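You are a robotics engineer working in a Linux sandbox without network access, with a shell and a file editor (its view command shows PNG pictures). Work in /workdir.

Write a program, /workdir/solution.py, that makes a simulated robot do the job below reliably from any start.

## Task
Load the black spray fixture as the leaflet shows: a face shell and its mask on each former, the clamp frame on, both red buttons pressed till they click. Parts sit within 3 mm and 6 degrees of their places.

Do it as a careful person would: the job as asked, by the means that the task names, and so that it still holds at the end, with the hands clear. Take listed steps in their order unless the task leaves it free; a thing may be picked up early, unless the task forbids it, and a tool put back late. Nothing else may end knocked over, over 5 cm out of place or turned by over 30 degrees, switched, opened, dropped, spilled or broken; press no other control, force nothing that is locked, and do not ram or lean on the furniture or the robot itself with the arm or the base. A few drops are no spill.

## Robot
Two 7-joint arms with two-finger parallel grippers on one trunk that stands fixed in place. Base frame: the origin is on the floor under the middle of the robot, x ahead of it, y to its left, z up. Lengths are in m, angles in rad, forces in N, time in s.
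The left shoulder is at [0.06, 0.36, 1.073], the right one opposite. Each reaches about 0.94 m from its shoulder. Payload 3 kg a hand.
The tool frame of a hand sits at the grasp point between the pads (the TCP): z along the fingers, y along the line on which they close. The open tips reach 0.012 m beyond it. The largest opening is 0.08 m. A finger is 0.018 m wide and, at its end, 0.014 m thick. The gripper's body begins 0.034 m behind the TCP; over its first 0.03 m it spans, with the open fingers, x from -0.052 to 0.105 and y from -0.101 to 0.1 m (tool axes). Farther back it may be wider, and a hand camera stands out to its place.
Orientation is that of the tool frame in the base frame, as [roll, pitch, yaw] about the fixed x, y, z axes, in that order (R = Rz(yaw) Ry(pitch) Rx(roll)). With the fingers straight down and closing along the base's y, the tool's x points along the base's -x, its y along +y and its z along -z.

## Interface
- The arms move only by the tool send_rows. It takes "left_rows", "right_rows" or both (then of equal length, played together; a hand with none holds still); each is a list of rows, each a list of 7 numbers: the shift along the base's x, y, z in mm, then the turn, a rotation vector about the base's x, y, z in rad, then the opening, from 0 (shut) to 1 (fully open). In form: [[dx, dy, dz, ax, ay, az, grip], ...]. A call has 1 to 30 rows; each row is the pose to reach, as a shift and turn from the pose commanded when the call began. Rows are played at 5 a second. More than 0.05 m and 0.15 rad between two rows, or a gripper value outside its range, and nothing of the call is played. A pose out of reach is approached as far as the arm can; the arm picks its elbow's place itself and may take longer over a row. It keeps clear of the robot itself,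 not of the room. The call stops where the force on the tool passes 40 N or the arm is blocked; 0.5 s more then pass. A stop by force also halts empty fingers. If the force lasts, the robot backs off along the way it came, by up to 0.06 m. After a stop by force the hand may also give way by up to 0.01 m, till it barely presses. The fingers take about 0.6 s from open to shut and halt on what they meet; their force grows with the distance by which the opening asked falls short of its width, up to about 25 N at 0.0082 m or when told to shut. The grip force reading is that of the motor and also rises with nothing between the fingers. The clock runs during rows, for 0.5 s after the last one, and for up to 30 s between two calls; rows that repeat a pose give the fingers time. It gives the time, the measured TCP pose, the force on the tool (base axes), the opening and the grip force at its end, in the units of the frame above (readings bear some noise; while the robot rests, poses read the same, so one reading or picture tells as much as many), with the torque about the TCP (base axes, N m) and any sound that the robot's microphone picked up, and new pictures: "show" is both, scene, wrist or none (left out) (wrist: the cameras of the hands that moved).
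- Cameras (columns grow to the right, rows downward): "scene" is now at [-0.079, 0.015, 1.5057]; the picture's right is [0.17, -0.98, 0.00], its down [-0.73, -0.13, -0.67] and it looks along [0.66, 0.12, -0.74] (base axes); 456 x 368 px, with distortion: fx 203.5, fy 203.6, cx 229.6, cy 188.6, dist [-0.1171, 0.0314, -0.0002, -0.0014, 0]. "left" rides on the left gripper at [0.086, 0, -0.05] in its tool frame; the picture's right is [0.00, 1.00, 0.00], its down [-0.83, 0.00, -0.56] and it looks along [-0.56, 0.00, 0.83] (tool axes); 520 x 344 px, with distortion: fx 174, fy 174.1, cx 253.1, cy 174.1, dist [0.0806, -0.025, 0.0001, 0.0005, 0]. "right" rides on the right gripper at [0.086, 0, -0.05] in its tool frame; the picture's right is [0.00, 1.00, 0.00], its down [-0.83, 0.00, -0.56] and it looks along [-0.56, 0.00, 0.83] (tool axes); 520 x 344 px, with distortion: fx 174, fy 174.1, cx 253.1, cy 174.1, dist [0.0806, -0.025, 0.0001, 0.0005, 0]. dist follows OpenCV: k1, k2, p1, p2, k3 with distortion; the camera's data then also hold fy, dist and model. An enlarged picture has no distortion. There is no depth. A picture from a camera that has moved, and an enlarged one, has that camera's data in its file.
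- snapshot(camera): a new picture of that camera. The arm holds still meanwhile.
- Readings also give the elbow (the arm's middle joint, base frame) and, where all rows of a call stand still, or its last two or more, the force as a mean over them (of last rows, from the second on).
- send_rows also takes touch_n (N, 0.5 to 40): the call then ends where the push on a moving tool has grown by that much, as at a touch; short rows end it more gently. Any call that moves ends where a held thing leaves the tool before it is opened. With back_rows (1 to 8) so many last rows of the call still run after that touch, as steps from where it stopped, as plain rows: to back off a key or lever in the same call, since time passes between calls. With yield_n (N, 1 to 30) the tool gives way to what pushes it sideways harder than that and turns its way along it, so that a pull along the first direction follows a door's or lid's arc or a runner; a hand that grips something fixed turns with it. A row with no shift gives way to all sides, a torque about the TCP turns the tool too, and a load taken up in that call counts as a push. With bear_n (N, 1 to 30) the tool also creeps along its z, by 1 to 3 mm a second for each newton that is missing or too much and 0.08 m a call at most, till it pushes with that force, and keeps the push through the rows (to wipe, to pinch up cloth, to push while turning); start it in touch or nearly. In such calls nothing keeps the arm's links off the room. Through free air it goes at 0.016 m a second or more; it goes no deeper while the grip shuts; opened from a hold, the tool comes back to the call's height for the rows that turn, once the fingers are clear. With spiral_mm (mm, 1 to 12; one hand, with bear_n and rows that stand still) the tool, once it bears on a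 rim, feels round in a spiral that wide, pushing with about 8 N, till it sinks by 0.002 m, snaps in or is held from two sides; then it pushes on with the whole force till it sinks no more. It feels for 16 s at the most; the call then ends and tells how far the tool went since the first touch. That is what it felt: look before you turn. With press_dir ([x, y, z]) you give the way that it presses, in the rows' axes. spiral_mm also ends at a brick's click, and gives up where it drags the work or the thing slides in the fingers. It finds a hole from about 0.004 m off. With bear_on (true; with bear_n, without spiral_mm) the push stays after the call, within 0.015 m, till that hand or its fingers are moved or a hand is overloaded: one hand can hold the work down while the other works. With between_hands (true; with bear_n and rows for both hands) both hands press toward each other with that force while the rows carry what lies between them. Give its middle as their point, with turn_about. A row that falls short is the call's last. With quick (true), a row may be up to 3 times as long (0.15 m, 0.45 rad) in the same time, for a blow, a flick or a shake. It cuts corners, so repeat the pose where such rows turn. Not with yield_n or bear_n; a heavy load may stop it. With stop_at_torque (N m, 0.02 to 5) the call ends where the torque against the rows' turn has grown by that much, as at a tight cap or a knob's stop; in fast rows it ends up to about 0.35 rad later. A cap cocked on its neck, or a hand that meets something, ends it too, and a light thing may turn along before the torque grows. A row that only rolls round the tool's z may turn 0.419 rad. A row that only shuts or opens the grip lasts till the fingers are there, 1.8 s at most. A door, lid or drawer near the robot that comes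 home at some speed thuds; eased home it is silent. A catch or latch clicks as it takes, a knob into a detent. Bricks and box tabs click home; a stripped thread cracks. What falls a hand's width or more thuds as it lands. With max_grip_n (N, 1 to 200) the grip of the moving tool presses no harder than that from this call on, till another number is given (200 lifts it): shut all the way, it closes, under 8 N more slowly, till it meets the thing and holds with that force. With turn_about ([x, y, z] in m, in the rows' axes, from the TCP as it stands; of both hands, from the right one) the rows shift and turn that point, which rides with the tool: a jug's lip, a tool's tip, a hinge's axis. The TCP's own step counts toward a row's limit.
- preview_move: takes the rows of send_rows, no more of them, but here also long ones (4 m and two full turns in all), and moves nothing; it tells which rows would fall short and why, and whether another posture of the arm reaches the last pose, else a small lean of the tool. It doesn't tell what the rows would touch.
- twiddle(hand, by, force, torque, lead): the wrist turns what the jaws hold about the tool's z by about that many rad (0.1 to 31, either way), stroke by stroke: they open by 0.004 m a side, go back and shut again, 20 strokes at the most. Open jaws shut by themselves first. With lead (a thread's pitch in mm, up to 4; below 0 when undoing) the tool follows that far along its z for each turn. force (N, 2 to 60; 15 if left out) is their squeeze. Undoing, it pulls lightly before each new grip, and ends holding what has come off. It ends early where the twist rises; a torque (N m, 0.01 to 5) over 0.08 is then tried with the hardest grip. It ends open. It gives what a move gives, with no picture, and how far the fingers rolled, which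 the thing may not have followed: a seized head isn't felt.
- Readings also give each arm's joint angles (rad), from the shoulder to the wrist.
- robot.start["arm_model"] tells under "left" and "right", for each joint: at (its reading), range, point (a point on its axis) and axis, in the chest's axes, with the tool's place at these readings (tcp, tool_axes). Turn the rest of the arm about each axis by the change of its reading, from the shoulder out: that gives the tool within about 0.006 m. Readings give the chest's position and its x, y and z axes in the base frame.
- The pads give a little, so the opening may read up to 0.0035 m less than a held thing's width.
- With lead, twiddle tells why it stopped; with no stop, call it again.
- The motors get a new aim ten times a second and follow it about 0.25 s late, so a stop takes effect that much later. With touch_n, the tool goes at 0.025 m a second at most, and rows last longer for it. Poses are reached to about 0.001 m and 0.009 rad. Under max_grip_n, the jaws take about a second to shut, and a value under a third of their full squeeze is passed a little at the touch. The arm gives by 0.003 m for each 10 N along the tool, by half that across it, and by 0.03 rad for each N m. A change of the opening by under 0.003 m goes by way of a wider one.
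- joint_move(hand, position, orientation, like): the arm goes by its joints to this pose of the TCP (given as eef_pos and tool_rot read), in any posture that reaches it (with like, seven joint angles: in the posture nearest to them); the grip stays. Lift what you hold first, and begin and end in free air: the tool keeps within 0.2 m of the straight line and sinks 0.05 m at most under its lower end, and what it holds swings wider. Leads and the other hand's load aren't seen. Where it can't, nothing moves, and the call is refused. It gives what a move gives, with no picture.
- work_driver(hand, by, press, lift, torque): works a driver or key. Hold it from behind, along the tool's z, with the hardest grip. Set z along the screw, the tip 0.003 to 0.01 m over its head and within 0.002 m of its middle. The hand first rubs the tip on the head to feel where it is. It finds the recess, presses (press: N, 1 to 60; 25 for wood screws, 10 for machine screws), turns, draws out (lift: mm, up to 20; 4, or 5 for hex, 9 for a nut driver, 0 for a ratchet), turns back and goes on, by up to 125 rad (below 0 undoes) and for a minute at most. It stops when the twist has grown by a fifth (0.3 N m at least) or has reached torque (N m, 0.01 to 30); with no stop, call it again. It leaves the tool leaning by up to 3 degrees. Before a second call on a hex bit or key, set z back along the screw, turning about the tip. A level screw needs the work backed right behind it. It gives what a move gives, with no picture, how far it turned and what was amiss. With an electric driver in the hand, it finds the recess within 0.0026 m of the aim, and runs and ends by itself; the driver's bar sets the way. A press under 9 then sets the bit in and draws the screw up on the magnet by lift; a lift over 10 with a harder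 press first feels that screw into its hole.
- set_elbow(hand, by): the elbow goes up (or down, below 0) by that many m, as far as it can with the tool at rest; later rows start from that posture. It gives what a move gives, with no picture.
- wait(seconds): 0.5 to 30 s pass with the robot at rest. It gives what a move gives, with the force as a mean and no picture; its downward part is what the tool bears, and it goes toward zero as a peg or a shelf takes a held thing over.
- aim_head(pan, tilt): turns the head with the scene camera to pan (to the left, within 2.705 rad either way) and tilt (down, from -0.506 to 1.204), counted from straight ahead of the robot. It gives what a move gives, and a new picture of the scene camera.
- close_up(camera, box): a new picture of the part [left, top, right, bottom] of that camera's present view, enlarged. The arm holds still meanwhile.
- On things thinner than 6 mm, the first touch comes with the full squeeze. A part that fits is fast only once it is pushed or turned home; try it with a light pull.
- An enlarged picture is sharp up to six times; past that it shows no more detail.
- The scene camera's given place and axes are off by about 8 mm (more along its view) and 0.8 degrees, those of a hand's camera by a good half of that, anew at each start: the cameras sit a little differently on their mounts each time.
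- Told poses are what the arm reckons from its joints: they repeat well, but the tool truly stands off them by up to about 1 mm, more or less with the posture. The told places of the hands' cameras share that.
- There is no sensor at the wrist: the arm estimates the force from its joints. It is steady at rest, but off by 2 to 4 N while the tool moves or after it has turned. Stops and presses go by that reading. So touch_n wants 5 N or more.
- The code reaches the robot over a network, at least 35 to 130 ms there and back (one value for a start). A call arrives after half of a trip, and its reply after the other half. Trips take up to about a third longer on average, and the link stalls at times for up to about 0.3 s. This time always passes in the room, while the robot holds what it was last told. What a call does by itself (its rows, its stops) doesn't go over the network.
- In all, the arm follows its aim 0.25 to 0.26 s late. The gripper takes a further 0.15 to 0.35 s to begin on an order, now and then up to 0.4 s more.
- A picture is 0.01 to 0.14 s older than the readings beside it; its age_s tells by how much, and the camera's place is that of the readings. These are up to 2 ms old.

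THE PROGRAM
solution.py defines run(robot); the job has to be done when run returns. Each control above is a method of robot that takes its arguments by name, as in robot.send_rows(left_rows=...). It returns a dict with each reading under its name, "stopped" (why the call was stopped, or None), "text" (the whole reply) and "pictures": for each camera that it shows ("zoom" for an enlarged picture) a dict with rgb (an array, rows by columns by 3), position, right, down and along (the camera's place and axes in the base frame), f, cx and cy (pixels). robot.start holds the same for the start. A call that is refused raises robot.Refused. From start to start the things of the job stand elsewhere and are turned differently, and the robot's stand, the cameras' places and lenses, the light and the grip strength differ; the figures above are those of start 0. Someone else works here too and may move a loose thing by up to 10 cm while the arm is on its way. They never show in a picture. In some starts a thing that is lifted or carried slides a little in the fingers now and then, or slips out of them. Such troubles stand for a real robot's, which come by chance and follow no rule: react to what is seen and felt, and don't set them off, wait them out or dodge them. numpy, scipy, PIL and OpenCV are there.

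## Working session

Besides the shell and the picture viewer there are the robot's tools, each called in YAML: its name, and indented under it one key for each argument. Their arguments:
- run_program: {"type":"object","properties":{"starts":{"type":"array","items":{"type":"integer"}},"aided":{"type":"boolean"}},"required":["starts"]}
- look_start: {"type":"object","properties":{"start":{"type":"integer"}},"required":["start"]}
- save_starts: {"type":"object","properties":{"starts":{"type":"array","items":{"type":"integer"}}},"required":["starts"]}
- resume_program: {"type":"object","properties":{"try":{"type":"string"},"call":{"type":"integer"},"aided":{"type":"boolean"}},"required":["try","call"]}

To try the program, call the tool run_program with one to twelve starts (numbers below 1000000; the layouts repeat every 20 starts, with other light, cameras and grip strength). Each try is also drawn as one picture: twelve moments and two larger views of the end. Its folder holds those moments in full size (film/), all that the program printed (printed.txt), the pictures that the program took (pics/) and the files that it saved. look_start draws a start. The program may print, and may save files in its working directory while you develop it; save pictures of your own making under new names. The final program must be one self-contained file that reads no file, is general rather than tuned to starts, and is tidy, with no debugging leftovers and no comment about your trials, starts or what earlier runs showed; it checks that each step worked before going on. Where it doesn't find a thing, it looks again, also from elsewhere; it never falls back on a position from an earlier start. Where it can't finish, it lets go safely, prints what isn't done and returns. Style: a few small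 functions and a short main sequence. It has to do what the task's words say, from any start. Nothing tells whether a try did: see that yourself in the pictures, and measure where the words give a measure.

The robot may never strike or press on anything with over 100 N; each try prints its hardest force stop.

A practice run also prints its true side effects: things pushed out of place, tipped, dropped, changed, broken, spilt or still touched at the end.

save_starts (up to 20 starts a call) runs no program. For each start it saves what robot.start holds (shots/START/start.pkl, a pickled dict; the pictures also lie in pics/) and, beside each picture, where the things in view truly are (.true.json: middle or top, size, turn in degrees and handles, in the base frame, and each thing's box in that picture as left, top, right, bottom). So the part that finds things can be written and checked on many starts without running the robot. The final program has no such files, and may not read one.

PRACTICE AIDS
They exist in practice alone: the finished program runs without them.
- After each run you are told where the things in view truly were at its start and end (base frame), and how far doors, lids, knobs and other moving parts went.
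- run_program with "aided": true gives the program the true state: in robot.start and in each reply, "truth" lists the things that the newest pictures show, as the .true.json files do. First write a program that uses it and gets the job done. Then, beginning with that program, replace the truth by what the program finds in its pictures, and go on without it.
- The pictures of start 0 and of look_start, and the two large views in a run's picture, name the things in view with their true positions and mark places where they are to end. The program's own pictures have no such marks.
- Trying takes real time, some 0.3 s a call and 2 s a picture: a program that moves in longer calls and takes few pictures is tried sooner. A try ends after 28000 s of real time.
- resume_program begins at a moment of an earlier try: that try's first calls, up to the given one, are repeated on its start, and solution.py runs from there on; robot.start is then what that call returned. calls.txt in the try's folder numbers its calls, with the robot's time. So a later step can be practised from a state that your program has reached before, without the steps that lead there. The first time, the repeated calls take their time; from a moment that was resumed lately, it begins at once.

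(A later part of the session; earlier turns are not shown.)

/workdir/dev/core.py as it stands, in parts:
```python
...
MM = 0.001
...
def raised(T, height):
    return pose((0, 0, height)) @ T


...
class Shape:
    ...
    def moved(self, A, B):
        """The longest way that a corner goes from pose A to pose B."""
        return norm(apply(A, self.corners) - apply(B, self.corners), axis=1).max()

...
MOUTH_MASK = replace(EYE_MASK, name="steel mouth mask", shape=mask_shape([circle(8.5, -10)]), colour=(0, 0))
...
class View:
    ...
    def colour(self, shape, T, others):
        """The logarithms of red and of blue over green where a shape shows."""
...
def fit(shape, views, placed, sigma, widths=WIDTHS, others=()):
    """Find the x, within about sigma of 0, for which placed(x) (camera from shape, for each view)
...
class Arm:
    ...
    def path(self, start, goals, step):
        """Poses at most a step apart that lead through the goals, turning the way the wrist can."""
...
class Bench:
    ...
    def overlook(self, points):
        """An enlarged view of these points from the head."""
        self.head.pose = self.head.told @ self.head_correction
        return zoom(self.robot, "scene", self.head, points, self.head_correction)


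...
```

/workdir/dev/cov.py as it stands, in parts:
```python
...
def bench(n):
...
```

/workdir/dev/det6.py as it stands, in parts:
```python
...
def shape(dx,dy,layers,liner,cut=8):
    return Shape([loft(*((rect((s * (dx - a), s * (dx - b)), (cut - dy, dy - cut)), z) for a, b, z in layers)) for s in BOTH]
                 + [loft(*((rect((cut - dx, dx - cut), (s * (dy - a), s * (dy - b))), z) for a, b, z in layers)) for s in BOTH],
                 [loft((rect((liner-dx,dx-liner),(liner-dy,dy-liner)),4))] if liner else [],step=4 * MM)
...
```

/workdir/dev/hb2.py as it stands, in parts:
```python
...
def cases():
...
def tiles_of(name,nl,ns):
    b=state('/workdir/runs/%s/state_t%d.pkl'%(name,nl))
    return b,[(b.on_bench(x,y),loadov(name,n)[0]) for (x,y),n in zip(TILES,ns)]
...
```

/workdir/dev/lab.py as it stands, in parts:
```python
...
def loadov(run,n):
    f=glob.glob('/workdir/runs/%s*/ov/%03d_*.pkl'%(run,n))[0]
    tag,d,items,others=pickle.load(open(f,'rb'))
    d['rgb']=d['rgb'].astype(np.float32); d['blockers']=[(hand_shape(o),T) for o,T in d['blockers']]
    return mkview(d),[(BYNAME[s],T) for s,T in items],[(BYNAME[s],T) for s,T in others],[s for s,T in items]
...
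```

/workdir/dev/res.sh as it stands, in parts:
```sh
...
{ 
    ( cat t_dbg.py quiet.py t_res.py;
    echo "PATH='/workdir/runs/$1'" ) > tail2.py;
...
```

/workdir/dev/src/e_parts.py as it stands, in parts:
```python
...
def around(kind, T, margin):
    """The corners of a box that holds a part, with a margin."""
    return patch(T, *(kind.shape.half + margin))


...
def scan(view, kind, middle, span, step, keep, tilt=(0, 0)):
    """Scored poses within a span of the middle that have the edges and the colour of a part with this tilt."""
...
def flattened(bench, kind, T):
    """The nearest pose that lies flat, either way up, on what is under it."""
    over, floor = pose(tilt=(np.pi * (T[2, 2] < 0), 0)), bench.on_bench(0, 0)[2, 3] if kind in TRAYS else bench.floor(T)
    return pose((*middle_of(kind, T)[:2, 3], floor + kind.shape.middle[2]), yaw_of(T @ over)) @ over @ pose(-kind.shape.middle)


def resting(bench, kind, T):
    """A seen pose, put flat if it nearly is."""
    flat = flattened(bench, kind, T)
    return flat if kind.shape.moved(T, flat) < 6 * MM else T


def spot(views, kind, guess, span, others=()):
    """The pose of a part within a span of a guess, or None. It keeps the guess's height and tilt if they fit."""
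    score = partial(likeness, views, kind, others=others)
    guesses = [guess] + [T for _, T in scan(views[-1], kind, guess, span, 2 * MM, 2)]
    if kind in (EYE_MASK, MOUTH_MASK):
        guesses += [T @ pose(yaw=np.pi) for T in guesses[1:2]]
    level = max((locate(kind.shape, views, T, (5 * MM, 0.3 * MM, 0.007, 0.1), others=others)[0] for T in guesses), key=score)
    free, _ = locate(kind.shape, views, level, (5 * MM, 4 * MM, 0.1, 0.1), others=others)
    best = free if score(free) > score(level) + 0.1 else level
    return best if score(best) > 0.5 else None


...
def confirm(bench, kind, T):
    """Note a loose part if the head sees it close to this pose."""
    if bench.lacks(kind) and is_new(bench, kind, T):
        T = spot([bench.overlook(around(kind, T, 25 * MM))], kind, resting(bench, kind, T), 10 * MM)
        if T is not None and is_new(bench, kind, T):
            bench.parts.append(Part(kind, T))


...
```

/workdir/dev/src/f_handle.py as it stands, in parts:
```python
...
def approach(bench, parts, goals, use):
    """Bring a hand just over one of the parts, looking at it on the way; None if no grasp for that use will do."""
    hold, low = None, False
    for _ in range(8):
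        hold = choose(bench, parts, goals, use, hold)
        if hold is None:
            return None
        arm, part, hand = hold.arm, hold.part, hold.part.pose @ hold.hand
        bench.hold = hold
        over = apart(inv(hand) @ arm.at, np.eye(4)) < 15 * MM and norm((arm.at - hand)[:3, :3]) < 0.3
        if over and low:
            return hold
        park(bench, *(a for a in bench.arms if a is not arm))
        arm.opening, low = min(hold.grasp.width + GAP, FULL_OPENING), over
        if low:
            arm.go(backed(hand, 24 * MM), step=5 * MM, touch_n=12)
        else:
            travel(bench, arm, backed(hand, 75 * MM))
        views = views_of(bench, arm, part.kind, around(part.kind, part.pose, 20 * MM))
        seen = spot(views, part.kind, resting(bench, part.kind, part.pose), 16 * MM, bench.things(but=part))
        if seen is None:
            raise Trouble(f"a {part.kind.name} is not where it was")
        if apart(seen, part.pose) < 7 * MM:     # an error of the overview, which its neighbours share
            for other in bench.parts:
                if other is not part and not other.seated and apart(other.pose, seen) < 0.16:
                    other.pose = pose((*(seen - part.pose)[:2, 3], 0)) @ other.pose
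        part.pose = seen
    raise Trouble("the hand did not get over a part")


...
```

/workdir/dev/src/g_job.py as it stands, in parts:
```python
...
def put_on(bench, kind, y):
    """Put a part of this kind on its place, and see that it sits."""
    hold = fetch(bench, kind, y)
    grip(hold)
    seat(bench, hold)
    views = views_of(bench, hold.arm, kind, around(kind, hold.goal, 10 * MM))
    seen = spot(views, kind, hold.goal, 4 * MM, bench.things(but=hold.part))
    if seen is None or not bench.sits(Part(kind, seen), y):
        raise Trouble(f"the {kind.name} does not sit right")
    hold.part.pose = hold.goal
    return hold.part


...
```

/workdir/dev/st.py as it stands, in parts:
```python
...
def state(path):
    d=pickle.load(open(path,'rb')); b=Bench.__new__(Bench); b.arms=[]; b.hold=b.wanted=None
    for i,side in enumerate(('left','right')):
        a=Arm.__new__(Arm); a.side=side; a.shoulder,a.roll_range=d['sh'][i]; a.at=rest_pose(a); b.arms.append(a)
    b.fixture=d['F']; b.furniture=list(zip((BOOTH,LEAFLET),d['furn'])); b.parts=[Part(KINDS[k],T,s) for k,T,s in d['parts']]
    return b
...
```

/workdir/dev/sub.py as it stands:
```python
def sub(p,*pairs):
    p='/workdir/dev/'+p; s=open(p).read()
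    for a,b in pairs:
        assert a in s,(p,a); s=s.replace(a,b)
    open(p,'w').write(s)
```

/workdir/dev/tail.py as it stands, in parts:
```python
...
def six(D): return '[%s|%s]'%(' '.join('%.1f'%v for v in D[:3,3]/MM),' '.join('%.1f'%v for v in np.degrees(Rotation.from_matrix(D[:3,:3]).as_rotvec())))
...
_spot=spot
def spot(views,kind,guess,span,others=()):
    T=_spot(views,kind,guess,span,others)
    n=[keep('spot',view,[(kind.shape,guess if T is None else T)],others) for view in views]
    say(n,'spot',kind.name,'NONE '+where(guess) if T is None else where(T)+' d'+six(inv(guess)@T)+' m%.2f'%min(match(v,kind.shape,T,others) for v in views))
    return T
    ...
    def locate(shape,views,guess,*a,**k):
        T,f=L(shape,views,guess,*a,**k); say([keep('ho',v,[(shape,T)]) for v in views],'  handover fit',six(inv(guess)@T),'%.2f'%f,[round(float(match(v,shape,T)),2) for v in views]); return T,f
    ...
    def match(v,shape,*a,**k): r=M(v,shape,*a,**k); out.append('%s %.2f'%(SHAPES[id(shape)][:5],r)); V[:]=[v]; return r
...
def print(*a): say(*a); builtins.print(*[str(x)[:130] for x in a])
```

```bash
cd /workdir/dev; mkdir -p hc; cat > hc.py <<'E'
import os,sys
os.environ['OMP_NUM_THREADS']=os.environ['OPENBLAS_NUM_THREADS']='1'
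from hb2 import *
cv2.setNumThreads(1)
def raw(tiles,kind):
    step=3*MM if kind.shape.radius<0.1 else 4.5*MM
    return [(score,tilt,T,k) for k,(middle,view) in enumerate(tiles) if view.heed.sum()>100 for tilt in kind.tumbles for score,T in scan(view,kind,raised(middle,kind.lies_at),0.16,step,10,tilt)]
C=cases()[::-1]
for name,nl,kind,ns,truth,cam in C[int(sys.argv[1])::2]:
    f='hc/%s_%d.pkl'%(name,ns[0])
    if os.path.exists(f): continue
    b,tiles=tiles_of(name,nl,ns); A=raw(tiles,kind)
    b,tiles=tiles_of(name,nl,ns)
    for _,v in tiles: v.heed=np.ones((*v.rgb.shape[:2],1),np.float32)
    pickle.dump((A,raw(tiles,kind)),open(f,'wb'))
E
(nohup python3 hc.py 0 > hc0.out 2>&1 &) ; (nohup python3 hc.py 1 > hc1.out 2>&1 &); sleep 5
python3 - <<'E'
import sys; sys.path.insert(0,'/workdir/dev')
from sub import sub
sub('src/e_parts.py',
('''def resting(bench, kind, T):
    """A seen pose, put flat if it nearly is."""
    flat = flattened(bench, kind, T)
    return flat if kind.shape.moved(T, flat) < 6 * MM else T


def spot(views, kind, guess, span, others=()):
    """The pose of a part within a span of a guess, or None. It keeps the guess's height and tilt if they fit."""
    score = partial(likeness, views, kind, others=others)
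    guesses''','''def spot(bench, views, kind, last, span, others=()):
    """The pose of a part within a span of its last one, or None. It keeps that height and tilt, or lies flat, if that fits."""
    score, flat = partial(likeness, views, kind, others=others), flattened(bench, kind, last)
    guess = flat if kind.shape.moved(last, flat) < 6 * MM else last
    guesses'''),
('''    free, _ = locate(kind.shape, views, level, (5 * MM, 4 * MM, 0.1, 0.1), others=others)
''','''    free = max((locate(kind.shape, views, T, (5 * MM, 4 * MM, 0.1, 0.1), others=others)[0] for T in (level, last)), key=score)
'''),
('T = spot([bench.overlook(around(kind, T, 25 * MM))], kind, resting(bench, kind, T), 10 * MM)','T = spot(bench, [bench.overlook(around(kind, T, 25 * MM))], kind, T, 10 * MM)'))
sub('src/f_handle.py',('seen = spot(views, part.kind, resting(bench, part.kind, part.pose), 16 * MM','seen = spot(bench, views, part.kind, part.pose, 16 * MM'))
sub('src/g_job.py',('seen = spot(views, kind,','seen = spot(bench, views, kind,'))
sub('t_dbg.py',('def spot(views,kind,guess,span,others=()):\n    T=_spot(views,','def spot(bench,views,kind,guess,span,others=()):\n    T=_spot(bench,views,'))
E
cat t_dbg.py quiet.py > tail.py; ./build.sh tail.py
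cat > e2.py <<'E'
from st import *
run='032_start308'
b=state('/workdir/runs/%s/state_t11.pkl'%run)
v6,i6,o6,_=loadov(run,106); v,items,others,_=loadov(run,107)
last=i6[0][1]
print(match(v,MOUTH_MASK.shape,last,others), v.colour(MOUTH_MASK.shape,last,others))
T=spot(b,[v],MOUTH_MASK,last,16*MM,others); print(T is not None and (six(inv(last)@T),match(v,MOUTH_MASK.shape,T,others)))
F=locate(MOUTH_MASK.shape,[v],last,(5*MM,4*MM,.1,.1),others=others)[0]; print(six(inv(last)@F),match(v,MOUTH_MASK.shape,F,others))
for bl in (.25,.5,.75,1): print(bl,match(v,MOUTH_MASK.shape,F,others,bl*MM), v.f/ (inv(v.pose)@F)[2,3]*MM)
E
python3 e2.py
```

```text
0.7467265371235419 [ 0.006 -0.082]
('[0.3 0.3 0.0|0 0 0]', np.float64(0.7902666039691806))
[0.3 0.3 0.0|0 0 0] 0.7902666039691806
0.25 0.793786889443076 2.600946780083794
0.5 0.7902666039691806 2.600946780083794
0.75 0.7666763134292623 2.600946780083794
1 0.7392967381032415 2.600946780083794
```

run_program:
  starts: [328,400,401,402,404,409,414,415,417,418,419,448]

```text
start 328: the program ran to its end; ended at 606 s after 395 calls; force stops 0; side effects: none; picture: runs/033_start328/film.png
truly, at the start (base frame, m): white face shell middle [0.535, -0.157, 0.762], turned -82.0 degrees; brass eye mask middle [0.688, 0.364, 0.765], turned -75.0 degrees; white face shell middle [0.53, -0.224, 0.762], turned -109.0 degrees; brass eye mask middle [0.785, 0.472, 0.765], turned -80.0 degrees; white face shell middle [0.617, -0.163, 0.762], turned -102.0 degrees; steel mouth mask middle [0.641, 0.494, 0.763], turned -95.0 degrees; white face shell middle [0.612, -0.231, 0.762], turned -74.0 degrees; steel mouth mask middle [0.803, 0.39, 0.765], turned -76.0 degrees; blue clamp frame middle [0.726, 0.079, 0.769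], turned -100.0 degrees; red clamp button middle [0.726, -0.252, 0.761], turned -138.0 degrees; red clamp button middle [0.405, -0.195, 0.761], turned -41.0 degrees; wooden rest middle [0.726, 0.079, 0.756], turned -100.0 degrees; tray of face shells middle [0.575, -0.194, 0.757], turned -94.0 degrees; steel paint mask with 9 windows middle [0.4, 0.2, 0.76], turned -104.0 degrees; masking leaflet middle [0.914, 0.036, 0.883], turned -91.0 degrees; tray of face masks middle [0.737, 0.418, 0.757], turned -78.0 degrees
truly, at the end (base frame, m): white face shell middle [0.589, 0.134, 0.77], turned -90.0 degrees; brass eye mask middle [0.59, 0.202, 0.777], turned -90.0 degrees; white face shell middle [0.589, -0.002, 0.77], turned -90.0 degrees; brass eye mask middle [0.59, 0.134, 0.777], turned -90.0 degrees; white face shell middle [0.59, 0.066, 0.77], turned -90.0 degrees; steel mouth mask middle [0.59, -0.002, 0.777], turned -90.0 degrees; white face shell middle [0.589, 0.202, 0.77], turned -90.0 degrees; steel mouth mask middle [0.59, 0.066, 0.777], turned -90.0 degrees; blue clamp frame middle [0.59, 0.1, 0.788], turned 90.0 degrees; red clamp button middle [0.59, -0.052, 0.806], turned -141.0 degrees; red clamp button middle [0.59, 0.252, 0.806], turned -38.0 degrees; red stop button of the right fume booth middle [0.508, 0.598, 0.985], slid to -0.0 (shut 0.0, open 0.004); green start button of the right fume booth middle [0.508, 0.604, 0.898], slid to -0.0 (shut 0.0, open 0.004); steel paint mask with 15 windows middle [0.41, 0.45, 0.761], turned -84.0 degrees; fan speed knob of the right fume booth middle [0.505, 0.598, 0.82], turned to 0.0 degrees (shut 0.0, open 120.0); small red tray middle [0.368, 0.71, 0.764], turned -86.0 degrees
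truly, parts that move: red stop button of the right fume booth slides from 0 (shut) to 4 (open) mm: -0 at the start, -0 to -0 on the way, -0 at the end; green start button of the right fume booth slides from 0 (shut) to 4 (open) mm: -0 at the start, -0 to -0 on the way, -0 at the end; fan speed knob of the right fume booth turns from 0 (shut) to 120 (open) degrees: 0 at the start, 0 to 0 on the way, 0 at the end
The fixture is loaded.

start 400: the program ran to its end; ended at 590 s after 405 calls; force stops 0; side effects: none; picture: runs/033_start400/film.png
truly, at the start (base frame, m): white face shell middle [0.49, -0.154, 0.762], turned -82.0 degrees; brass eye mask middle [0.687, 0.346, 0.765], turned -100.0 degrees; white face shell middle [0.486, -0.221, 0.762], turned -109.0 degrees; brass eye mask middle [0.822, 0.443, 0.765], turned -94.0 degrees; white face shell middle [0.572, -0.159, 0.762], turned -102.0 degrees; steel mouth mask middle [0.69, 0.497, 0.763], turned 110.0 degrees; white face shell middle [0.592, -0.225, 0.762], turned 1.0 degrees; steel mouth mask middle [0.819, 0.359, 0.765], turned -90.0 degrees; blue clamp frame middle [0.711, 0.114, 0.769], turned -105.0 degrees; red clamp button middle [0.759, -0.191, 0.761], turned 125.0 degrees; red clamp button middle [0.721, -0.098, 0.761], turned -111.0 degrees; steel paint mask with 9 windows middle [0.4, 0.2, 0.76], turned -104.0 degrees; wooden rest middle [0.711, 0.114, 0.756], turned -105.0 degrees; tray of face shells middle [0.53, -0.19, 0.757], turned -94.0 degrees
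truly, at the end (base frame, m): white face shell middle [0.589, 0.134, 0.77], turned -90.0 degrees; brass eye mask middle [0.59, 0.202, 0.777], turned -90.0 degrees; white face shell middle [0.589, 0.202, 0.77], turned -90.0 degrees; brass eye mask middle [0.59, 0.134, 0.777], turned -90.0 degrees; white face shell middle [0.589, -0.002, 0.77], turned -90.0 degrees; steel mouth mask middle [0.59, -0.002, 0.777], turned -90.0 degrees; white face shell middle [0.589, 0.066, 0.77], turned -89.0 degrees; steel mouth mask middle [0.59, 0.066, 0.777], turned -90.0 degrees; blue clamp frame middle [0.59, 0.1, 0.788], turned 90.0 degrees; red clamp button middle [0.59, -0.052, 0.806], turned 124.0 degrees; red clamp button middle [0.59, 0.252, 0.806], turned -112.0 degrees; red stop button of the right fume booth middle [0.508, 0.598, 0.985], slid to -0.0 (shut 0.0, open 0.004); green start button of the right fume booth middle [0.508, 0.604, 0.898], slid to -0.0 (shut 0.0, open 0.004); fan speed knob of the right fume booth middle [0.505, 0.598, 0.82], turned to 0.0 degrees (shut 0.0, open 120.0); steel paint mask with 15 windows middle [0.41, 0.45, 0.761], turned -84.0 degrees; small red tray middle [0.368, 0.71, 0.764], turned -86.0 degrees
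truly, parts that move: red stop button of the right fume booth slides from 0 (shut) to 4 (open) mm: -0 at the start, -0 to -0 on the way, -0 at the end; green start button of the right fume booth slides from 0 (shut) to 4 (open) mm: -0 at the start, -0 to -0 on the way, -0 at the end; fan speed knob of the right fume booth turns from 0 (shut) to 120 (open) degrees: 0 at the start, 0 to 0 on the way, 0 at the end
The fixture is loaded.

start 401: the program ran to its end; ended at 628 s after 422 calls; force stops 0; side effects: none; picture: runs/033_start401/film.png
truly, at the start (base frame, m): white face shell middle [0.508, -0.144, 0.762], turned -80.0 degrees; brass eye mask middle [0.61, 0.399, 0.765], turned -90.0 degrees; white face shell middle [0.505, -0.212, 0.762], turned -107.0 degrees; brass eye mask middle [0.732, 0.478, 0.765], turned -95.0 degrees; white face shell middle [0.59, -0.147, 0.762], turned -100.0 degrees; steel mouth mask middle [0.614, 0.483, 0.765], turned -96.0 degrees; white face shell middle [0.587, -0.215, 0.762], turned -72.0 degrees; steel mouth mask middle [0.728, 0.394, 0.765], turned -91.0 degrees; blue clamp frame middle [0.723, 0.095, 0.769], turned -97.0 degrees; red clamp button middle [0.759, -0.238, 0.761], turned 69.0 degrees; red clamp button middle [0.696, -0.117, 0.761], turned 49.0 degrees; tray of face shells middle [0.549, -0.18, 0.757], turned -92.0 degrees; steel paint mask with 9 windows middle [0.4, 0.2, 0.76], turned -104.0 degrees
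truly, at the end (base frame, m): white face shell middle [0.589, 0.066, 0.77], turned -90.0 degrees; brass eye mask middle [0.59, 0.202, 0.777], turned -90.0 degrees; white face shell middle [0.589, 0.202, 0.77], turned -90.0 degrees; brass eye mask middle [0.59, 0.134, 0.777], turned -90.0 degrees; white face shell middle [0.589, -0.002, 0.77], turned -90.0 degrees; steel mouth mask middle [0.59, -0.002, 0.777], turned -90.0 degrees; white face shell middle [0.589, 0.134, 0.77], turned -90.0 degrees; steel mouth mask middle [0.59, 0.066, 0.777], turned -90.0 degrees; blue clamp frame middle [0.59, 0.1, 0.788], turned 90.0 degrees; red clamp button middle [0.59, 0.252, 0.808], turned 79.0 degrees; red clamp button middle [0.59, -0.052, 0.806], turned 11.0 degrees; red stop button of the right fume booth middle [0.508, 0.598, 0.985], slid to -0.0 (shut 0.0, open 0.004); green start button of the right fume booth middle [0.508, 0.604, 0.898], slid to -0.0 (shut 0.0, open 0.004); steel paint mask with 15 windows middle [0.41, 0.45, 0.761], turned -84.0 degrees; fan speed knob of the right fume booth middle [0.505, 0.598, 0.82], turned to 0.0 degrees (shut 0.0, open 120.0); small red tray middle [0.368, 0.71, 0.764], turned -86.0 degrees
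truly, parts that move: red stop button of the right fume booth slides from 0 (shut) to 4 (open) mm: -0 at the start, -0 to -0 on the way, -0 at the end; green start button of the right fume booth slides from 0 (shut) to 4 (open) mm: -0 at the start, -0 to -0 on the way, -0 at the end; fan speed knob of the right fume booth turns from 0 (shut) to 120 (open) degrees: 0 at the start, 0 to 0 on the way, 0 at the end
Trouble: a red button is not where it was
The fixture is loaded.

start 402: the program ran to its end; ended at 567 s after 374 calls; force stops 0; side effects: none; picture: runs/033_start402/film.png
truly, at the start (base frame, m): white face shell middle [0.45, -0.156, 0.762], turned 39.0 degrees; brass eye mask middle [0.508, 0.35, 0.762], turned -159.0 degrees; white face shell middle [0.477, -0.228, 0.762], turned -95.0 degrees; brass eye mask middle [0.688, 0.475, 0.765], turned -87.0 degrees; white face shell middle [0.546, -0.147, 0.762], turned -88.0 degrees; steel mouth mask middle [0.57, 0.465, 0.765], turned -88.0 degrees; white face shell middle [0.558, -0.215, 0.762], turned -60.0 degrees; steel mouth mask middle [0.695, 0.391, 0.765], turned -83.0 degrees; blue clamp frame middle [0.679, 0.132, 0.769], turned -82.0 degrees; red clamp button middle [0.737, -0.068, 0.761], turned -44.0 degrees; red clamp button middle [0.759, -0.195, 0.761], turned 167.0 degrees; wooden rest middle [0.679, 0.132, 0.756], turned -82.0 degrees; tray of face shells middle [0.512, -0.188, 0.757], turned -80.0 degrees; masking leaflet middle [0.883, 0.066, 0.883], turned -90.0 degrees; steel paint mask with 9 windows middle [0.35, 0.2, 0.76], turned -104.0 degrees; tray of face masks middle [0.633, 0.428, 0.757], turned -85.0 degrees
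truly, at the end (base frame, m): white face shell middle [0.539, -0.002, 0.77], turned -89.0 degrees; brass eye mask middle [0.54, 0.134, 0.777], turned -90.0 degrees; white face shell middle [0.539, 0.134, 0.77], turned -90.0 degrees; brass eye mask middle [0.54, 0.202, 0.777], turned -90.0 degrees; white face shell middle [0.539, 0.066, 0.77], turned -90.0 degrees; steel mouth mask middle [0.54, -0.002, 0.777], turned -90.0 degrees; white face shell middle [0.539, 0.202, 0.77], turned -91.0 degrees; steel mouth mask middle [0.54, 0.066, 0.777], turned -90.0 degrees; blue clamp frame middle [0.54, 0.1, 0.788], turned -90.0 degrees; red clamp button middle [0.54, -0.052, 0.808], turned -44.0 degrees; red clamp button middle [0.54, 0.252, 0.806], turned 169.0 degrees; red stop button of the right fume booth middle [0.458, 0.598, 0.985], slid to -0.0 (shut 0.0, open 0.004); green start button of the right fume booth middle [0.458, 0.604, 0.898], slid to -0.0 (shut 0.0, open 0.004); fan speed knob of the right fume booth middle [0.455, 0.598, 0.82], turned to 0.0 degrees (shut 0.0, open 120.0); steel paint mask with 15 windows middle [0.36, 0.45, 0.761], turned -84.0 degrees; small red tray middle [0.318, 0.71, 0.764], turned -86.0 degrees
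truly, parts that move: red stop button of the right fume booth slides from 0 (shut) to 4 (open) mm: -0 at the start, -0 to -0 on the way, -0 at the end; green start button of the right fume booth slides from 0 (shut) to 4 (open) mm: -0 at the start, -0 to -0 on the way, -0 at the end; fan speed knob of the right fume booth turns from 0 (shut) to 120 (open) degrees: 0 at the start, 0 to 0 on the way, 0 at the end
The fixture is loaded.

start 404: the program ran to its end; ended at 537 s after 379 calls; force stops 0; side effects: none; picture: runs/033_start404/film.png
truly, at the start (base frame, m): white face shell middle [0.509, -0.161, 0.762], turned -78.0 degrees; brass eye mask middle [0.613, 0.398, 0.765], turned -87.0 degrees; white face shell middle [0.509, -0.229, 0.762], turned -105.0 degrees; brass eye mask middle [0.732, 0.481, 0.765], turned -92.0 degrees; white face shell middle [0.591, -0.161, 0.762], turned -98.0 degrees; steel mouth mask middle [0.598, 0.515, 0.765], turned -86.0 degrees; white face shell middle [0.591, -0.229, 0.762], turned -70.0 degrees; steel mouth mask middle [0.747, 0.393, 0.765], turned -88.0 degrees; blue clamp frame middle [0.697, 0.125, 0.769], turned -91.0 degrees; red clamp button middle [0.696, -0.231, 0.761], turned 137.0 degrees; red clamp button middle [0.692, -0.077, 0.761], turned -128.0 degrees; wooden rest middle [0.697, 0.125, 0.756], turned -91.0 degrees; steel paint mask with 9 windows middle [0.4, 0.2, 0.76], turned -104.0 degrees; tray of face shells middle [0.551, -0.195, 0.757], turned -90.0 degrees; red stop button of the right fume booth middle [0.508, 0.598, 0.985], slid to -0.0 (shut 0.0, open 0.004); tray of face masks middle [0.673, 0.439, 0.757], turned -90.0 degrees
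truly, at the end (base frame, m): white face shell middle [0.589, 0.066, 0.77], turned -90.0 degrees; brass eye mask middle [0.59, 0.202, 0.777], turned -90.0 degrees; white face shell middle [0.589, 0.202, 0.77], turned -90.0 degrees; brass eye mask middle [0.59, 0.134, 0.777], turned -90.0 degrees; white face shell middle [0.589, -0.002, 0.77], turned -90.0 degrees; steel mouth mask middle [0.59, -0.002, 0.777], turned -90.0 degrees; white face shell middle [0.589, 0.134, 0.77], turned -90.0 degrees; steel mouth mask middle [0.59, 0.066, 0.777], turned -90.0 degrees; blue clamp frame middle [0.59, 0.1, 0.788], turned -90.0 degrees; red clamp button middle [0.59, -0.052, 0.806], turned 139.0 degrees; red clamp button middle [0.59, 0.252, 0.806], turned -149.0 degrees; red stop button of the right fume booth middle [0.508, 0.598, 0.985], slid to -0.0 (shut 0.0, open 0.004); green start button of the right fume booth middle [0.508, 0.604, 0.898], slid to -0.0 (shut 0.0, open 0.004); steel paint mask with 15 windows middle [0.41, 0.45, 0.761], turned -84.0 degrees; fan speed knob of the right fume booth middle [0.505, 0.598, 0.82], turned to 0.0 degrees (shut 0.0, open 120.0); small red tray middle [0.368, 0.71, 0.764], turned -86.0 degrees
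truly, parts that move: red stop button of the right fume booth slides from 0 (shut) to 4 (open) mm: -0 at the start, -0 to -0 on the way, -0 at the end; green start button of the right fume booth slides from 0 (shut) to 4 (open) mm: -0 at the start, -0 to -0 on the way, -0 at the end; fan speed knob of the right fume booth turns from 0 (shut) to 120 (open) degrees: 0 at the start, 0 to 0 on the way, 0 at the end
The fixture is loaded.

start 409: the program ran to its end; ended at 540 s after 375 calls; force stops 0; side effects: none; picture: runs/033_start409/film.png
truly, at the start (base frame, m): white face shell middle [0.481, -0.157, 0.762], turned 0.0 degrees; brass eye mask middle [0.575, 0.4, 0.765], turned -93.0 degrees; white face shell middle [0.471, -0.226, 0.762], turned -102.0 degrees; brass eye mask middle [0.702, 0.471, 0.765], turned -98.0 degrees; white face shell middle [0.549, -0.154, 0.762], turned -95.0 degrees; steel mouth mask middle [0.584, 0.484, 0.765], turned -99.0 degrees; white face shell middle [0.553, -0.222, 0.762], turned -67.0 degrees; steel mouth mask middle [0.693, 0.388, 0.765], turned -94.0 degrees; blue clamp frame middle [0.665, 0.144, 0.769], turned -100.0 degrees; red clamp button middle [0.644, -0.128, 0.761], turned 11.0 degrees; red clamp button middle [0.367, -0.233, 0.761], turned 47.0 degrees; tray of face shells middle [0.511, -0.19, 0.757], turned -87.0 degrees; wooden rest middle [0.665, 0.144, 0.756], turned -100.0 degrees; steel paint mask with 9 windows middle [0.35, 0.2, 0.76], turned -104.0 degrees
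truly, at the end (base frame, m): white face shell middle [0.539, 0.202, 0.77], turned -90.0 degrees; brass eye mask middle [0.54, 0.202, 0.777], turned -90.0 degrees; white face shell middle [0.539, 0.066, 0.77], turned -90.0 degrees; brass eye mask middle [0.54, 0.134, 0.777], turned -90.0 degrees; white face shell middle [0.539, -0.002, 0.77], turned -90.0 degrees; steel mouth mask middle [0.54, -0.002, 0.777], turned -90.0 degrees; white face shell middle [0.539, 0.134, 0.77], turned -90.0 degrees; steel mouth mask middle [0.54, 0.066, 0.777], turned -90.0 degrees; blue clamp frame middle [0.54, 0.1, 0.788], turned 90.0 degrees; red clamp button middle [0.54, -0.052, 0.806], turned 10.0 degrees; red clamp button middle [0.54, 0.252, 0.806], turned 46.0 degrees; red stop button of the right fume booth middle [0.458, 0.598, 0.985], slid to -0.0 (shut 0.0, open 0.004); green start button of the right fume booth middle [0.458, 0.604, 0.898], slid to -0.0 (shut 0.0, open 0.004); fan speed knob of the right fume booth middle [0.455, 0.598, 0.82], turned to 0.0 degrees (shut 0.0, open 120.0); steel paint mask with 15 windows middle [0.36, 0.45, 0.761], turned -84.0 degrees; small red tray middle [0.318, 0.71, 0.764], turned -86.0 degrees
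truly, parts that move: red stop button of the right fume booth slides from 0 (shut) to 4 (open) mm: -0 at the start, -0 to -0 on the way, -0 at the end; green start button of the right fume booth slides from 0 (shut) to 4 (open) mm: -0 at the start, -0 to -0 on the way, -0 at the end; fan speed knob of the right fume booth turns from 0 (shut) to 120 (open) degrees: 0 at the start, 0 to 0 on the way, 0 at the end
The fixture is loaded.

start 414: the program ran to its end; ended at 678 s after 438 calls; force stops 1, the hardest at 40 N; side effects: none; picture: runs/033_start414/film.png
truly, at the start (base frame, m): white face shell middle [0.36, -0.15, 0.762], turned -124.0 degrees; brass eye mask middle [0.494, 0.401, 0.765], turned -86.0 degrees; white face shell middle [0.376, -0.231, 0.762], turned -97.0 degrees; brass eye mask middle [0.61, 0.487, 0.765], turned -91.0 degrees; white face shell middle [0.448, -0.152, 0.762], turned -90.0 degrees; steel mouth mask middle [0.492, 0.485, 0.765], turned -92.0 degrees; white face shell middle [0.486, -0.228, 0.762], turned -172.0 degrees; steel mouth mask middle [0.613, 0.387, 0.765], turned 82.0 degrees; blue clamp frame middle [0.622, 0.147, 0.769], turned -98.0 degrees; red clamp button middle [0.649, -0.159, 0.761], turned 160.0 degrees; red clamp button middle [0.556, -0.172, 0.761], turned 89.0 degrees; tray of face shells middle [0.413, -0.191, 0.757], turned -82.0 degrees; steel paint mask with 9 windows middle [0.3, 0.2, 0.76], turned -104.0 degrees; wooden rest middle [0.622, 0.147, 0.756], turned -98.0 degrees
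truly, at the end (base frame, m): white face shell middle [0.489, 0.134, 0.77], turned -91.0 degrees; brass eye mask middle [0.49, 0.202, 0.777], turned -90.0 degrees; white face shell middle [0.489, 0.202, 0.77], turned -90.0 degrees; brass eye mask middle [0.49, 0.134, 0.777], turned -90.0 degrees; white face shell middle [0.489, 0.066, 0.77], turned -90.0 degrees; steel mouth mask middle [0.49, -0.002, 0.777], turned -90.0 degrees; white face shell middle [0.489, -0.002, 0.77], turned -91.0 degrees; steel mouth mask middle [0.49, 0.066, 0.777], turned -90.0 degrees; blue clamp frame middle [0.49, 0.1, 0.788], turned 90.0 degrees; red clamp button middle [0.49, -0.052, 0.806], turned 161.0 degrees; red clamp button middle [0.49, 0.252, 0.806], turned 88.0 degrees; red stop button of the right fume booth middle [0.408, 0.598, 0.985], slid to -0.0 (shut 0.0, open 0.004); green start button of the right fume booth middle [0.408, 0.604, 0.898], slid to -0.0 (shut 0.0, open 0.004); fan speed knob of the right fume booth middle [0.405, 0.598, 0.82], turned to 0.0 degrees (shut 0.0, open 120.0); steel paint mask with 15 windows middle [0.31, 0.45, 0.761], turned -84.0 degrees; tray of face masks middle [0.552, 0.444, 0.757], turned -89.0 degrees
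truly, parts that move: red stop button of the right fume booth slides from 0 (shut) to 4 (open) mm: -0 at the start, -0 to -0 on the way, -0 at the end; green start button of the right fume booth slides from 0 (shut) to 4 (open) mm: -0 at the start, -0 to -0 on the way, -0 at the end; fan speed knob of the right fume booth turns from 0 (shut) to 120 (open) degrees: 0 at the start, 0 to 0 on the way, 0 at the end
Trouble: the left arm was stopped (stopped in row 22 (left hand): the held thing left the tool; the commanded pose is now the measured one)
The fixture is loaded.

start 415: the program ran to its end; ended at 617 s after 414 calls; force stops 0; side effects: none; picture: runs/033_start415/film.png
truly, at the start (base frame, m): white face shell middle [0.516, -0.156, 0.762], turned -71.0 degrees; brass eye mask middle [0.608, 0.349, 0.765], turned -87.0 degrees; white face shell middle [0.524, -0.223, 0.762], turned -98.0 degrees; brass eye mask middle [0.726, 0.433, 0.765], turned -92.0 degrees; white face shell middle [0.597, -0.146, 0.762], turned -91.0 degrees; steel mouth mask middle [0.608, 0.433, 0.765], turned -93.0 degrees; white face shell middle [0.605, -0.214, 0.762], turned -63.0 degrees; steel mouth mask middle [0.726, 0.349, 0.765], turned -88.0 degrees; blue clamp frame middle [0.72, 0.109, 0.769], turned -99.0 degrees; red clamp button middle [0.752, -0.116, 0.761], turned 112.0 degrees; red clamp button middle [0.757, -0.181, 0.761], turned -124.0 degrees; wooden rest middle [0.72, 0.109, 0.756], turned -99.0 degrees; tray of face shells middle [0.561, -0.185, 0.757], turned -83.0 degrees; tray of face masks middle [0.667, 0.391, 0.757], turned -90.0 degrees; steel paint mask with 9 windows middle [0.4, 0.2, 0.76], turned -104.0 degrees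; masking leaflet middle [0.938, 0.014, 0.883], turned -84.0 degrees
truly, at the end (base frame, m): white face shell middle [0.589, 0.134, 0.77], turned -90.0 degrees; brass eye mask middle [0.59, 0.202, 0.777], turned -90.0 degrees; white face shell middle [0.59, 0.066, 0.77], turned -90.0 degrees; brass eye mask middle [0.59, 0.134, 0.777], turned -90.0 degrees; white face shell middle [0.589, -0.002, 0.77], turned -90.0 degrees; steel mouth mask middle [0.59, 0.066, 0.777], turned -90.0 degrees; white face shell middle [0.589, 0.202, 0.77], turned -91.0 degrees; steel mouth mask middle [0.59, -0.002, 0.777], turned -90.0 degrees; blue clamp frame middle [0.59, 0.099, 0.788], turned 90.0 degrees; red clamp button middle [0.59, -0.052, 0.806], turned 111.0 degrees; red clamp button middle [0.59, 0.252, 0.806], turned -123.0 degrees; red stop button of the right fume booth middle [0.508, 0.598, 0.985], slid to -0.0 (shut 0.0, open 0.004); green start button of the right fume booth middle [0.508, 0.604, 0.898], slid to -0.0 (shut 0.0, open 0.004); fan speed knob of the right fume booth middle [0.505, 0.598, 0.82], turned to 0.0 degrees (shut 0.0, open 120.0); steel paint mask with 15 windows middle [0.41, 0.45, 0.761], turned -84.0 degrees; small red tray middle [0.368, 0.71, 0.764], turned -86.0 degrees
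truly, parts that move: red stop button of the right fume booth slides from 0 (shut) to 4 (open) mm: -0 at the start, -0 to -0 on the way, -0 at the end; green start button of the right fume booth slides from 0 (shut) to 4 (open) mm: -0 at the start, -0 to -0 on the way, -0 at the end; fan speed knob of the right fume booth turns from 0 (shut) to 120 (open) degrees: 0 at the start, 0 to 0 on the way, 0 at the end
Trouble: a face shell is not where it was
The fixture is loaded.

start 417: the program ran to its end; ended at 517 s after 373 calls; force stops 0; side effects: none; picture: runs/033_start417/film.png
truly, at the start (base frame, m): white face shell middle [0.475, -0.165, 0.762], turned -1.0 degrees; brass eye mask middle [0.623, 0.358, 0.765], turned -82.0 degrees; white face shell middle [0.458, -0.232, 0.762], turned -105.0 degrees; brass eye mask middle [0.734, 0.452, 0.765], turned -87.0 degrees; white face shell middle [0.54, -0.163, 0.762], turned -98.0 degrees; steel mouth mask middle [0.616, 0.442, 0.765], turned -88.0 degrees; white face shell middle [0.54, -0.232, 0.762], turned -70.0 degrees; steel mouth mask middle [0.741, 0.368, 0.765], turned -83.0 degrees; blue clamp frame middle [0.744, 0.088, 0.769], turned -89.0 degrees; red clamp button middle [0.632, -0.204, 0.761], turned 64.0 degrees; red clamp button middle [0.627, -0.086, 0.761], turned -44.0 degrees; red stop button of the right fume booth middle [0.508, 0.598, 0.985], slid to -0.0 (shut 0.0, open 0.004); green start button of the right fume booth middle [0.508, 0.604, 0.898], slid to -0.0 (shut 0.0, open 0.004); fan speed knob of the right fume booth middle [0.505, 0.598, 0.82], turned to 0.0 degrees (shut 0.0, open 120.0); tray of face shells middle [0.5, -0.198, 0.757], turned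 -90.0 degrees; steel paint mask with 15 windows middle [0.41, 0.45, 0.761], turned -84.0 degrees
truly, at the end (base frame, m): white face shell middle [0.589, 0.201, 0.77], turned -90.0 degrees; brass eye mask middle [0.59, 0.202, 0.777], turned -90.0 degrees; brass eye mask middle [0.59, 0.134, 0.777], turned -90.0 degrees; white face shell middle [0.589, -0.002, 0.77], turned -90.0 degrees; steel mouth mask middle [0.59, 0.066, 0.777], turned -90.0 degrees; white face shell middle [0.589, 0.134, 0.77], turned -90.0 degrees; steel mouth mask middle [0.59, -0.002, 0.777], turned -90.0 degrees; blue clamp frame middle [0.59, 0.1, 0.788], turned -90.0 degrees; red clamp button middle [0.59, -0.052, 0.808], turned 64.0 degrees; red clamp button middle [0.59, 0.252, 0.808], turned 47.0 degrees; red stop button of the right fume booth middle [0.508, 0.598, 0.985], slid to -0.0 (shut 0.0, open 0.004); green start button of the right fume booth middle [0.508, 0.604, 0.898], slid to -0.0 (shut 0.0, open 0.004); steel paint mask with 15 windows middle [0.41, 0.45, 0.761], turned -84.0 degrees; fan speed knob of the right fume booth middle [0.505, 0.598, 0.82], turned to 0.0 degrees (shut 0.0, open 120.0); small red tray middle [0.368, 0.71, 0.764], turned -86.0 degrees
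truly, parts that move: red stop button of the right fume booth slides from 0 (shut) to 4 (open) mm: -0 at the start, -0 to -0 on the way, -0 at the end; green start button of the right fume booth slides from 0 (shut) to 4 (open) mm: -0 at the start, -0 to -0 on the way, -0 at the end; fan speed knob of the right fume booth turns from 0 (shut) to 120 (open) degrees: 0 at the start, 0 to 0 on the way, 0 at the end
The fixture is loaded.

start 418: the program ran to its end; ended at 535 s after 370 calls; force stops 0; side effects: none; picture: runs/033_start418/film.png
truly, at the start (base frame, m): white face shell middle [0.458, -0.146, 0.762], turned -78.0 degrees; brass eye mask middle [0.555, 0.404, 0.765], turned -90.0 degrees; white face shell middle [0.458, -0.214, 0.762], turned -105.0 degrees; brass eye mask middle [0.677, 0.482, 0.765], turned -95.0 degrees; white face shell middle [0.54, -0.146, 0.762], turned -98.0 degrees; steel mouth mask middle [0.56, 0.488, 0.765], turned -96.0 degrees; white face shell middle [0.54, -0.214, 0.762], turned -70.0 degrees; steel mouth mask middle [0.673, 0.398, 0.765], turned -91.0 degrees; blue clamp frame middle [0.674, 0.153, 0.769], turned -89.0 degrees; red clamp button middle [0.647, -0.26, 0.761], turned 131.0 degrees; red clamp button middle [0.715, -0.063, 0.761], turned 158.0 degrees; wooden rest middle [0.674, 0.153, 0.756], turned -89.0 degrees; tray of face shells middle [0.5, -0.18, 0.757], turned -90.0 degrees; masking leaflet middle [0.871, -0.003, 0.883], turned -85.0 degrees; steel paint mask with 9 windows middle [0.35, 0.2, 0.76], turned -104.0 degrees
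truly, at the end (base frame, m): white face shell middle [0.539, 0.065, 0.77], turned -90.0 degrees; brass eye mask middle [0.54, 0.202, 0.777], turned -90.0 degrees; white face shell middle [0.539, 0.202, 0.77], turned -90.0 degrees; brass eye mask middle [0.54, 0.134, 0.777], turned -90.0 degrees; white face shell middle [0.54, -0.002, 0.77], turned -90.0 degrees; steel mouth mask middle [0.54, -0.002, 0.777], turned -90.0 degrees; white face shell middle [0.539, 0.134, 0.77], turned -90.0 degrees; steel mouth mask middle [0.54, 0.066, 0.777], turned -90.0 degrees; blue clamp frame middle [0.54, 0.1, 0.788], turned -90.0 degrees; red clamp button middle [0.54, 0.252, 0.806], turned 131.0 degrees; red clamp button middle [0.54, -0.052, 0.808], turned 159.0 degrees; red stop button of the right fume booth middle [0.458, 0.598, 0.985], slid to -0.0 (shut 0.0, open 0.004); green start button of the right fume booth middle [0.458, 0.604, 0.898], slid to -0.0 (shut 0.0, open 0.004); fan speed knob of the right fume booth middle [0.455, 0.598, 0.82], turned to 0.0 degrees (shut 0.0, open 120.0); steel paint mask with 15 windows middle [0.36, 0.45, 0.761], turned -84.0 degrees; small red tray middle [0.318, 0.71, 0.764], turned -86.0 degrees
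truly, parts that move: red stop button of the right fume booth slides from 0 (shut) to 4 (open) mm: -0 at the start, -0 to -0 on the way, -0 at the end; green start button of the right fume booth slides from 0 (shut) to 4 (open) mm: -0 at the start, -0 to -0 on the way, -0 at the end; fan speed knob of the right fume booth turns from 0 (shut) to 120 (open) degrees: 0 at the start, 0 to 0 on the way, 0 at the end
The fixture is loaded.

start 419: the program ran to its end; ended at 520 s after 372 calls; force stops 0; side effects: none; picture: runs/033_start419/film.png
truly, at the start (base frame, m): white face shell middle [0.406, -0.143, 0.762], turned -78.0 degrees; brass eye mask middle [0.538, 0.385, 0.765], turned -100.0 degrees; white face shell middle [0.406, -0.21, 0.762], turned -105.0 degrees; brass eye mask middle [0.671, 0.441, 0.765], turned -105.0 degrees; white face shell middle [0.488, -0.143, 0.762], turned -98.0 degrees; steel mouth mask middle [0.556, 0.467, 0.765], turned -106.0 degrees; white face shell middle [0.488, -0.211, 0.762], turned -70.0 degrees; steel mouth mask middle [0.653, 0.359, 0.765], turned -101.0 degrees; blue clamp frame middle [0.62, 0.1, 0.769], turned -90.0 degrees; red clamp button middle [0.56, -0.036, 0.761], turned 17.0 degrees; red clamp button middle [0.584, -0.139, 0.761], turned 34.0 degrees; masking leaflet middle [0.81, 0.059, 0.883], turned -94.0 degrees; wooden rest middle [0.62, 0.1, 0.756], turned -90.0 degrees; tray of face shells middle [0.448, -0.177, 0.757], turned -90.0 degrees; tray of face masks middle [0.604, 0.413, 0.757], turned -103.0 degrees
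truly, at the end (base frame, m): white face shell middle [0.489, 0.066, 0.77], turned -90.0 degrees; brass eye mask middle [0.49, 0.202, 0.777], turned -90.0 degrees; white face shell middle [0.489, 0.202, 0.77], turned -90.0 degrees; brass eye mask middle [0.49, 0.134, 0.777], turned -90.0 degrees; white face shell middle [0.489, -0.002, 0.77], turned -90.0 degrees; steel mouth mask middle [0.49, -0.002, 0.777], turned -90.0 degrees; white face shell middle [0.489, 0.134, 0.77], turned -90.0 degrees; steel mouth mask middle [0.49, 0.066, 0.777], turned -90.0 degrees; blue clamp frame middle [0.49, 0.1, 0.788], turned -90.0 degrees; red clamp button middle [0.49, 0.252, 0.806], turned -164.0 degrees; red clamp button middle [0.49, -0.052, 0.808], turned 34.0 degrees; red stop button of the right fume booth middle [0.408, 0.598, 0.985], slid to -0.0 (shut 0.0, open 0.004); green start button of the right fume booth middle [0.408, 0.604, 0.898], slid to -0.0 (shut 0.0, open 0.004); fan speed knob of the right fume booth middle [0.405, 0.598, 0.82], turned to 0.0 degrees (shut 0.0, open 120.0); steel paint mask with 15 windows middle [0.31, 0.45, 0.761], turned -84.0 degrees; small red tray middle [0.268, 0.71, 0.764], turned -86.0 degrees
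truly, parts that move: red stop button of the right fume booth slides from 0 (shut) to 4 (open) mm: -0 at the start, -0 to -0 on the way, -0 at the end; green start button of the right fume booth slides from 0 (shut) to 4 (open) mm: -0 at the start, -0 to -0 on the way, -0 at the end; fan speed knob of the right fume booth turns from 0 (shut) to 120 (open) degrees: 0 at the start, 0 to 0 on the way, 0 at the end
The fixture is loaded.

start 448: the program ran to its end; ended at 624 s after 427 calls; force stops 0; side effects: none; picture: runs/033_start448/film.png
truly, at the start (base frame, m): white face shell middle [0.535, -0.157, 0.762], turned -82.0 degrees; brass eye mask middle [0.688, 0.364, 0.765], turned -75.0 degrees; white face shell middle [0.53, -0.224, 0.762], turned -109.0 degrees; brass eye mask middle [0.785, 0.472, 0.765], turned -80.0 degrees; white face shell middle [0.617, -0.163, 0.762], turned -102.0 degrees; steel mouth mask middle [0.641, 0.494, 0.763], turned -95.0 degrees; white face shell middle [0.612, -0.231, 0.762], turned -74.0 degrees; steel mouth mask middle [0.803, 0.39, 0.765], turned -76.0 degrees; blue clamp frame middle [0.726, 0.079, 0.769], turned -100.0 degrees; red clamp button middle [0.726, -0.252, 0.761], turned -138.0 degrees; red clamp button middle [0.405, -0.195, 0.761], turned -41.0 degrees; steel paint mask with 9 windows middle [0.4, 0.2, 0.76], turned -104.0 degrees; tray of face shells middle [0.575, -0.194, 0.757], turned -94.0 degrees; wooden rest middle [0.726, 0.079, 0.756], turned -100.0 degrees
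truly, at the end (base frame, m): white face shell middle [0.589, 0.066, 0.77], turned -90.0 degrees; brass eye mask middle [0.59, 0.202, 0.777], turned -90.0 degrees; white face shell middle [0.589, 0.134, 0.77], turned -90.0 degrees; brass eye mask middle [0.59, 0.134, 0.777], turned -90.0 degrees; white face shell middle [0.589, -0.002, 0.77], turned -90.0 degrees; steel mouth mask middle [0.59, -0.002, 0.777], turned -90.0 degrees; white face shell middle [0.589, 0.202, 0.77], turned -90.0 degrees; steel mouth mask middle [0.59, 0.066, 0.777], turned -90.0 degrees; blue clamp frame middle [0.59, 0.1, 0.788], turned 90.0 degrees; red clamp button middle [0.59, -0.052, 0.806], turned -140.0 degrees; red clamp button middle [0.59, 0.252, 0.806], turned -42.0 degrees; green start button of the right fume booth middle [0.508, 0.604, 0.898], slid to -0.0 (shut 0.0, open 0.004); fan speed knob of the right fume booth middle [0.505, 0.598, 0.82], turned to 0.0 degrees (shut 0.0, open 120.0); steel paint mask with 15 windows middle [0.41, 0.45, 0.761], turned -84.0 degrees; small red tray middle [0.368, 0.71, 0.764], turned -86.0 degrees
truly, parts that move: red stop button of the right fume booth slides from 0 (shut) to 4 (open) mm: -0 at the start, -0 to -0 on the way, -0 at the end; green start button of the right fume booth slides from 0 (shut) to 4 (open) mm: -0 at the start, -0 to -0 on the way, -0 at the end; fan speed knob of the right fume booth turns from 0 (shut) to 120 (open) degrees: 0 at the start, 0 to 0 on the way, 0 at the end
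Trouble: the right arm was stopped (stopped in row 11 (right hand): the held thing left the tool; the commanded pose is now the measured on
The fixture is loaded.
```

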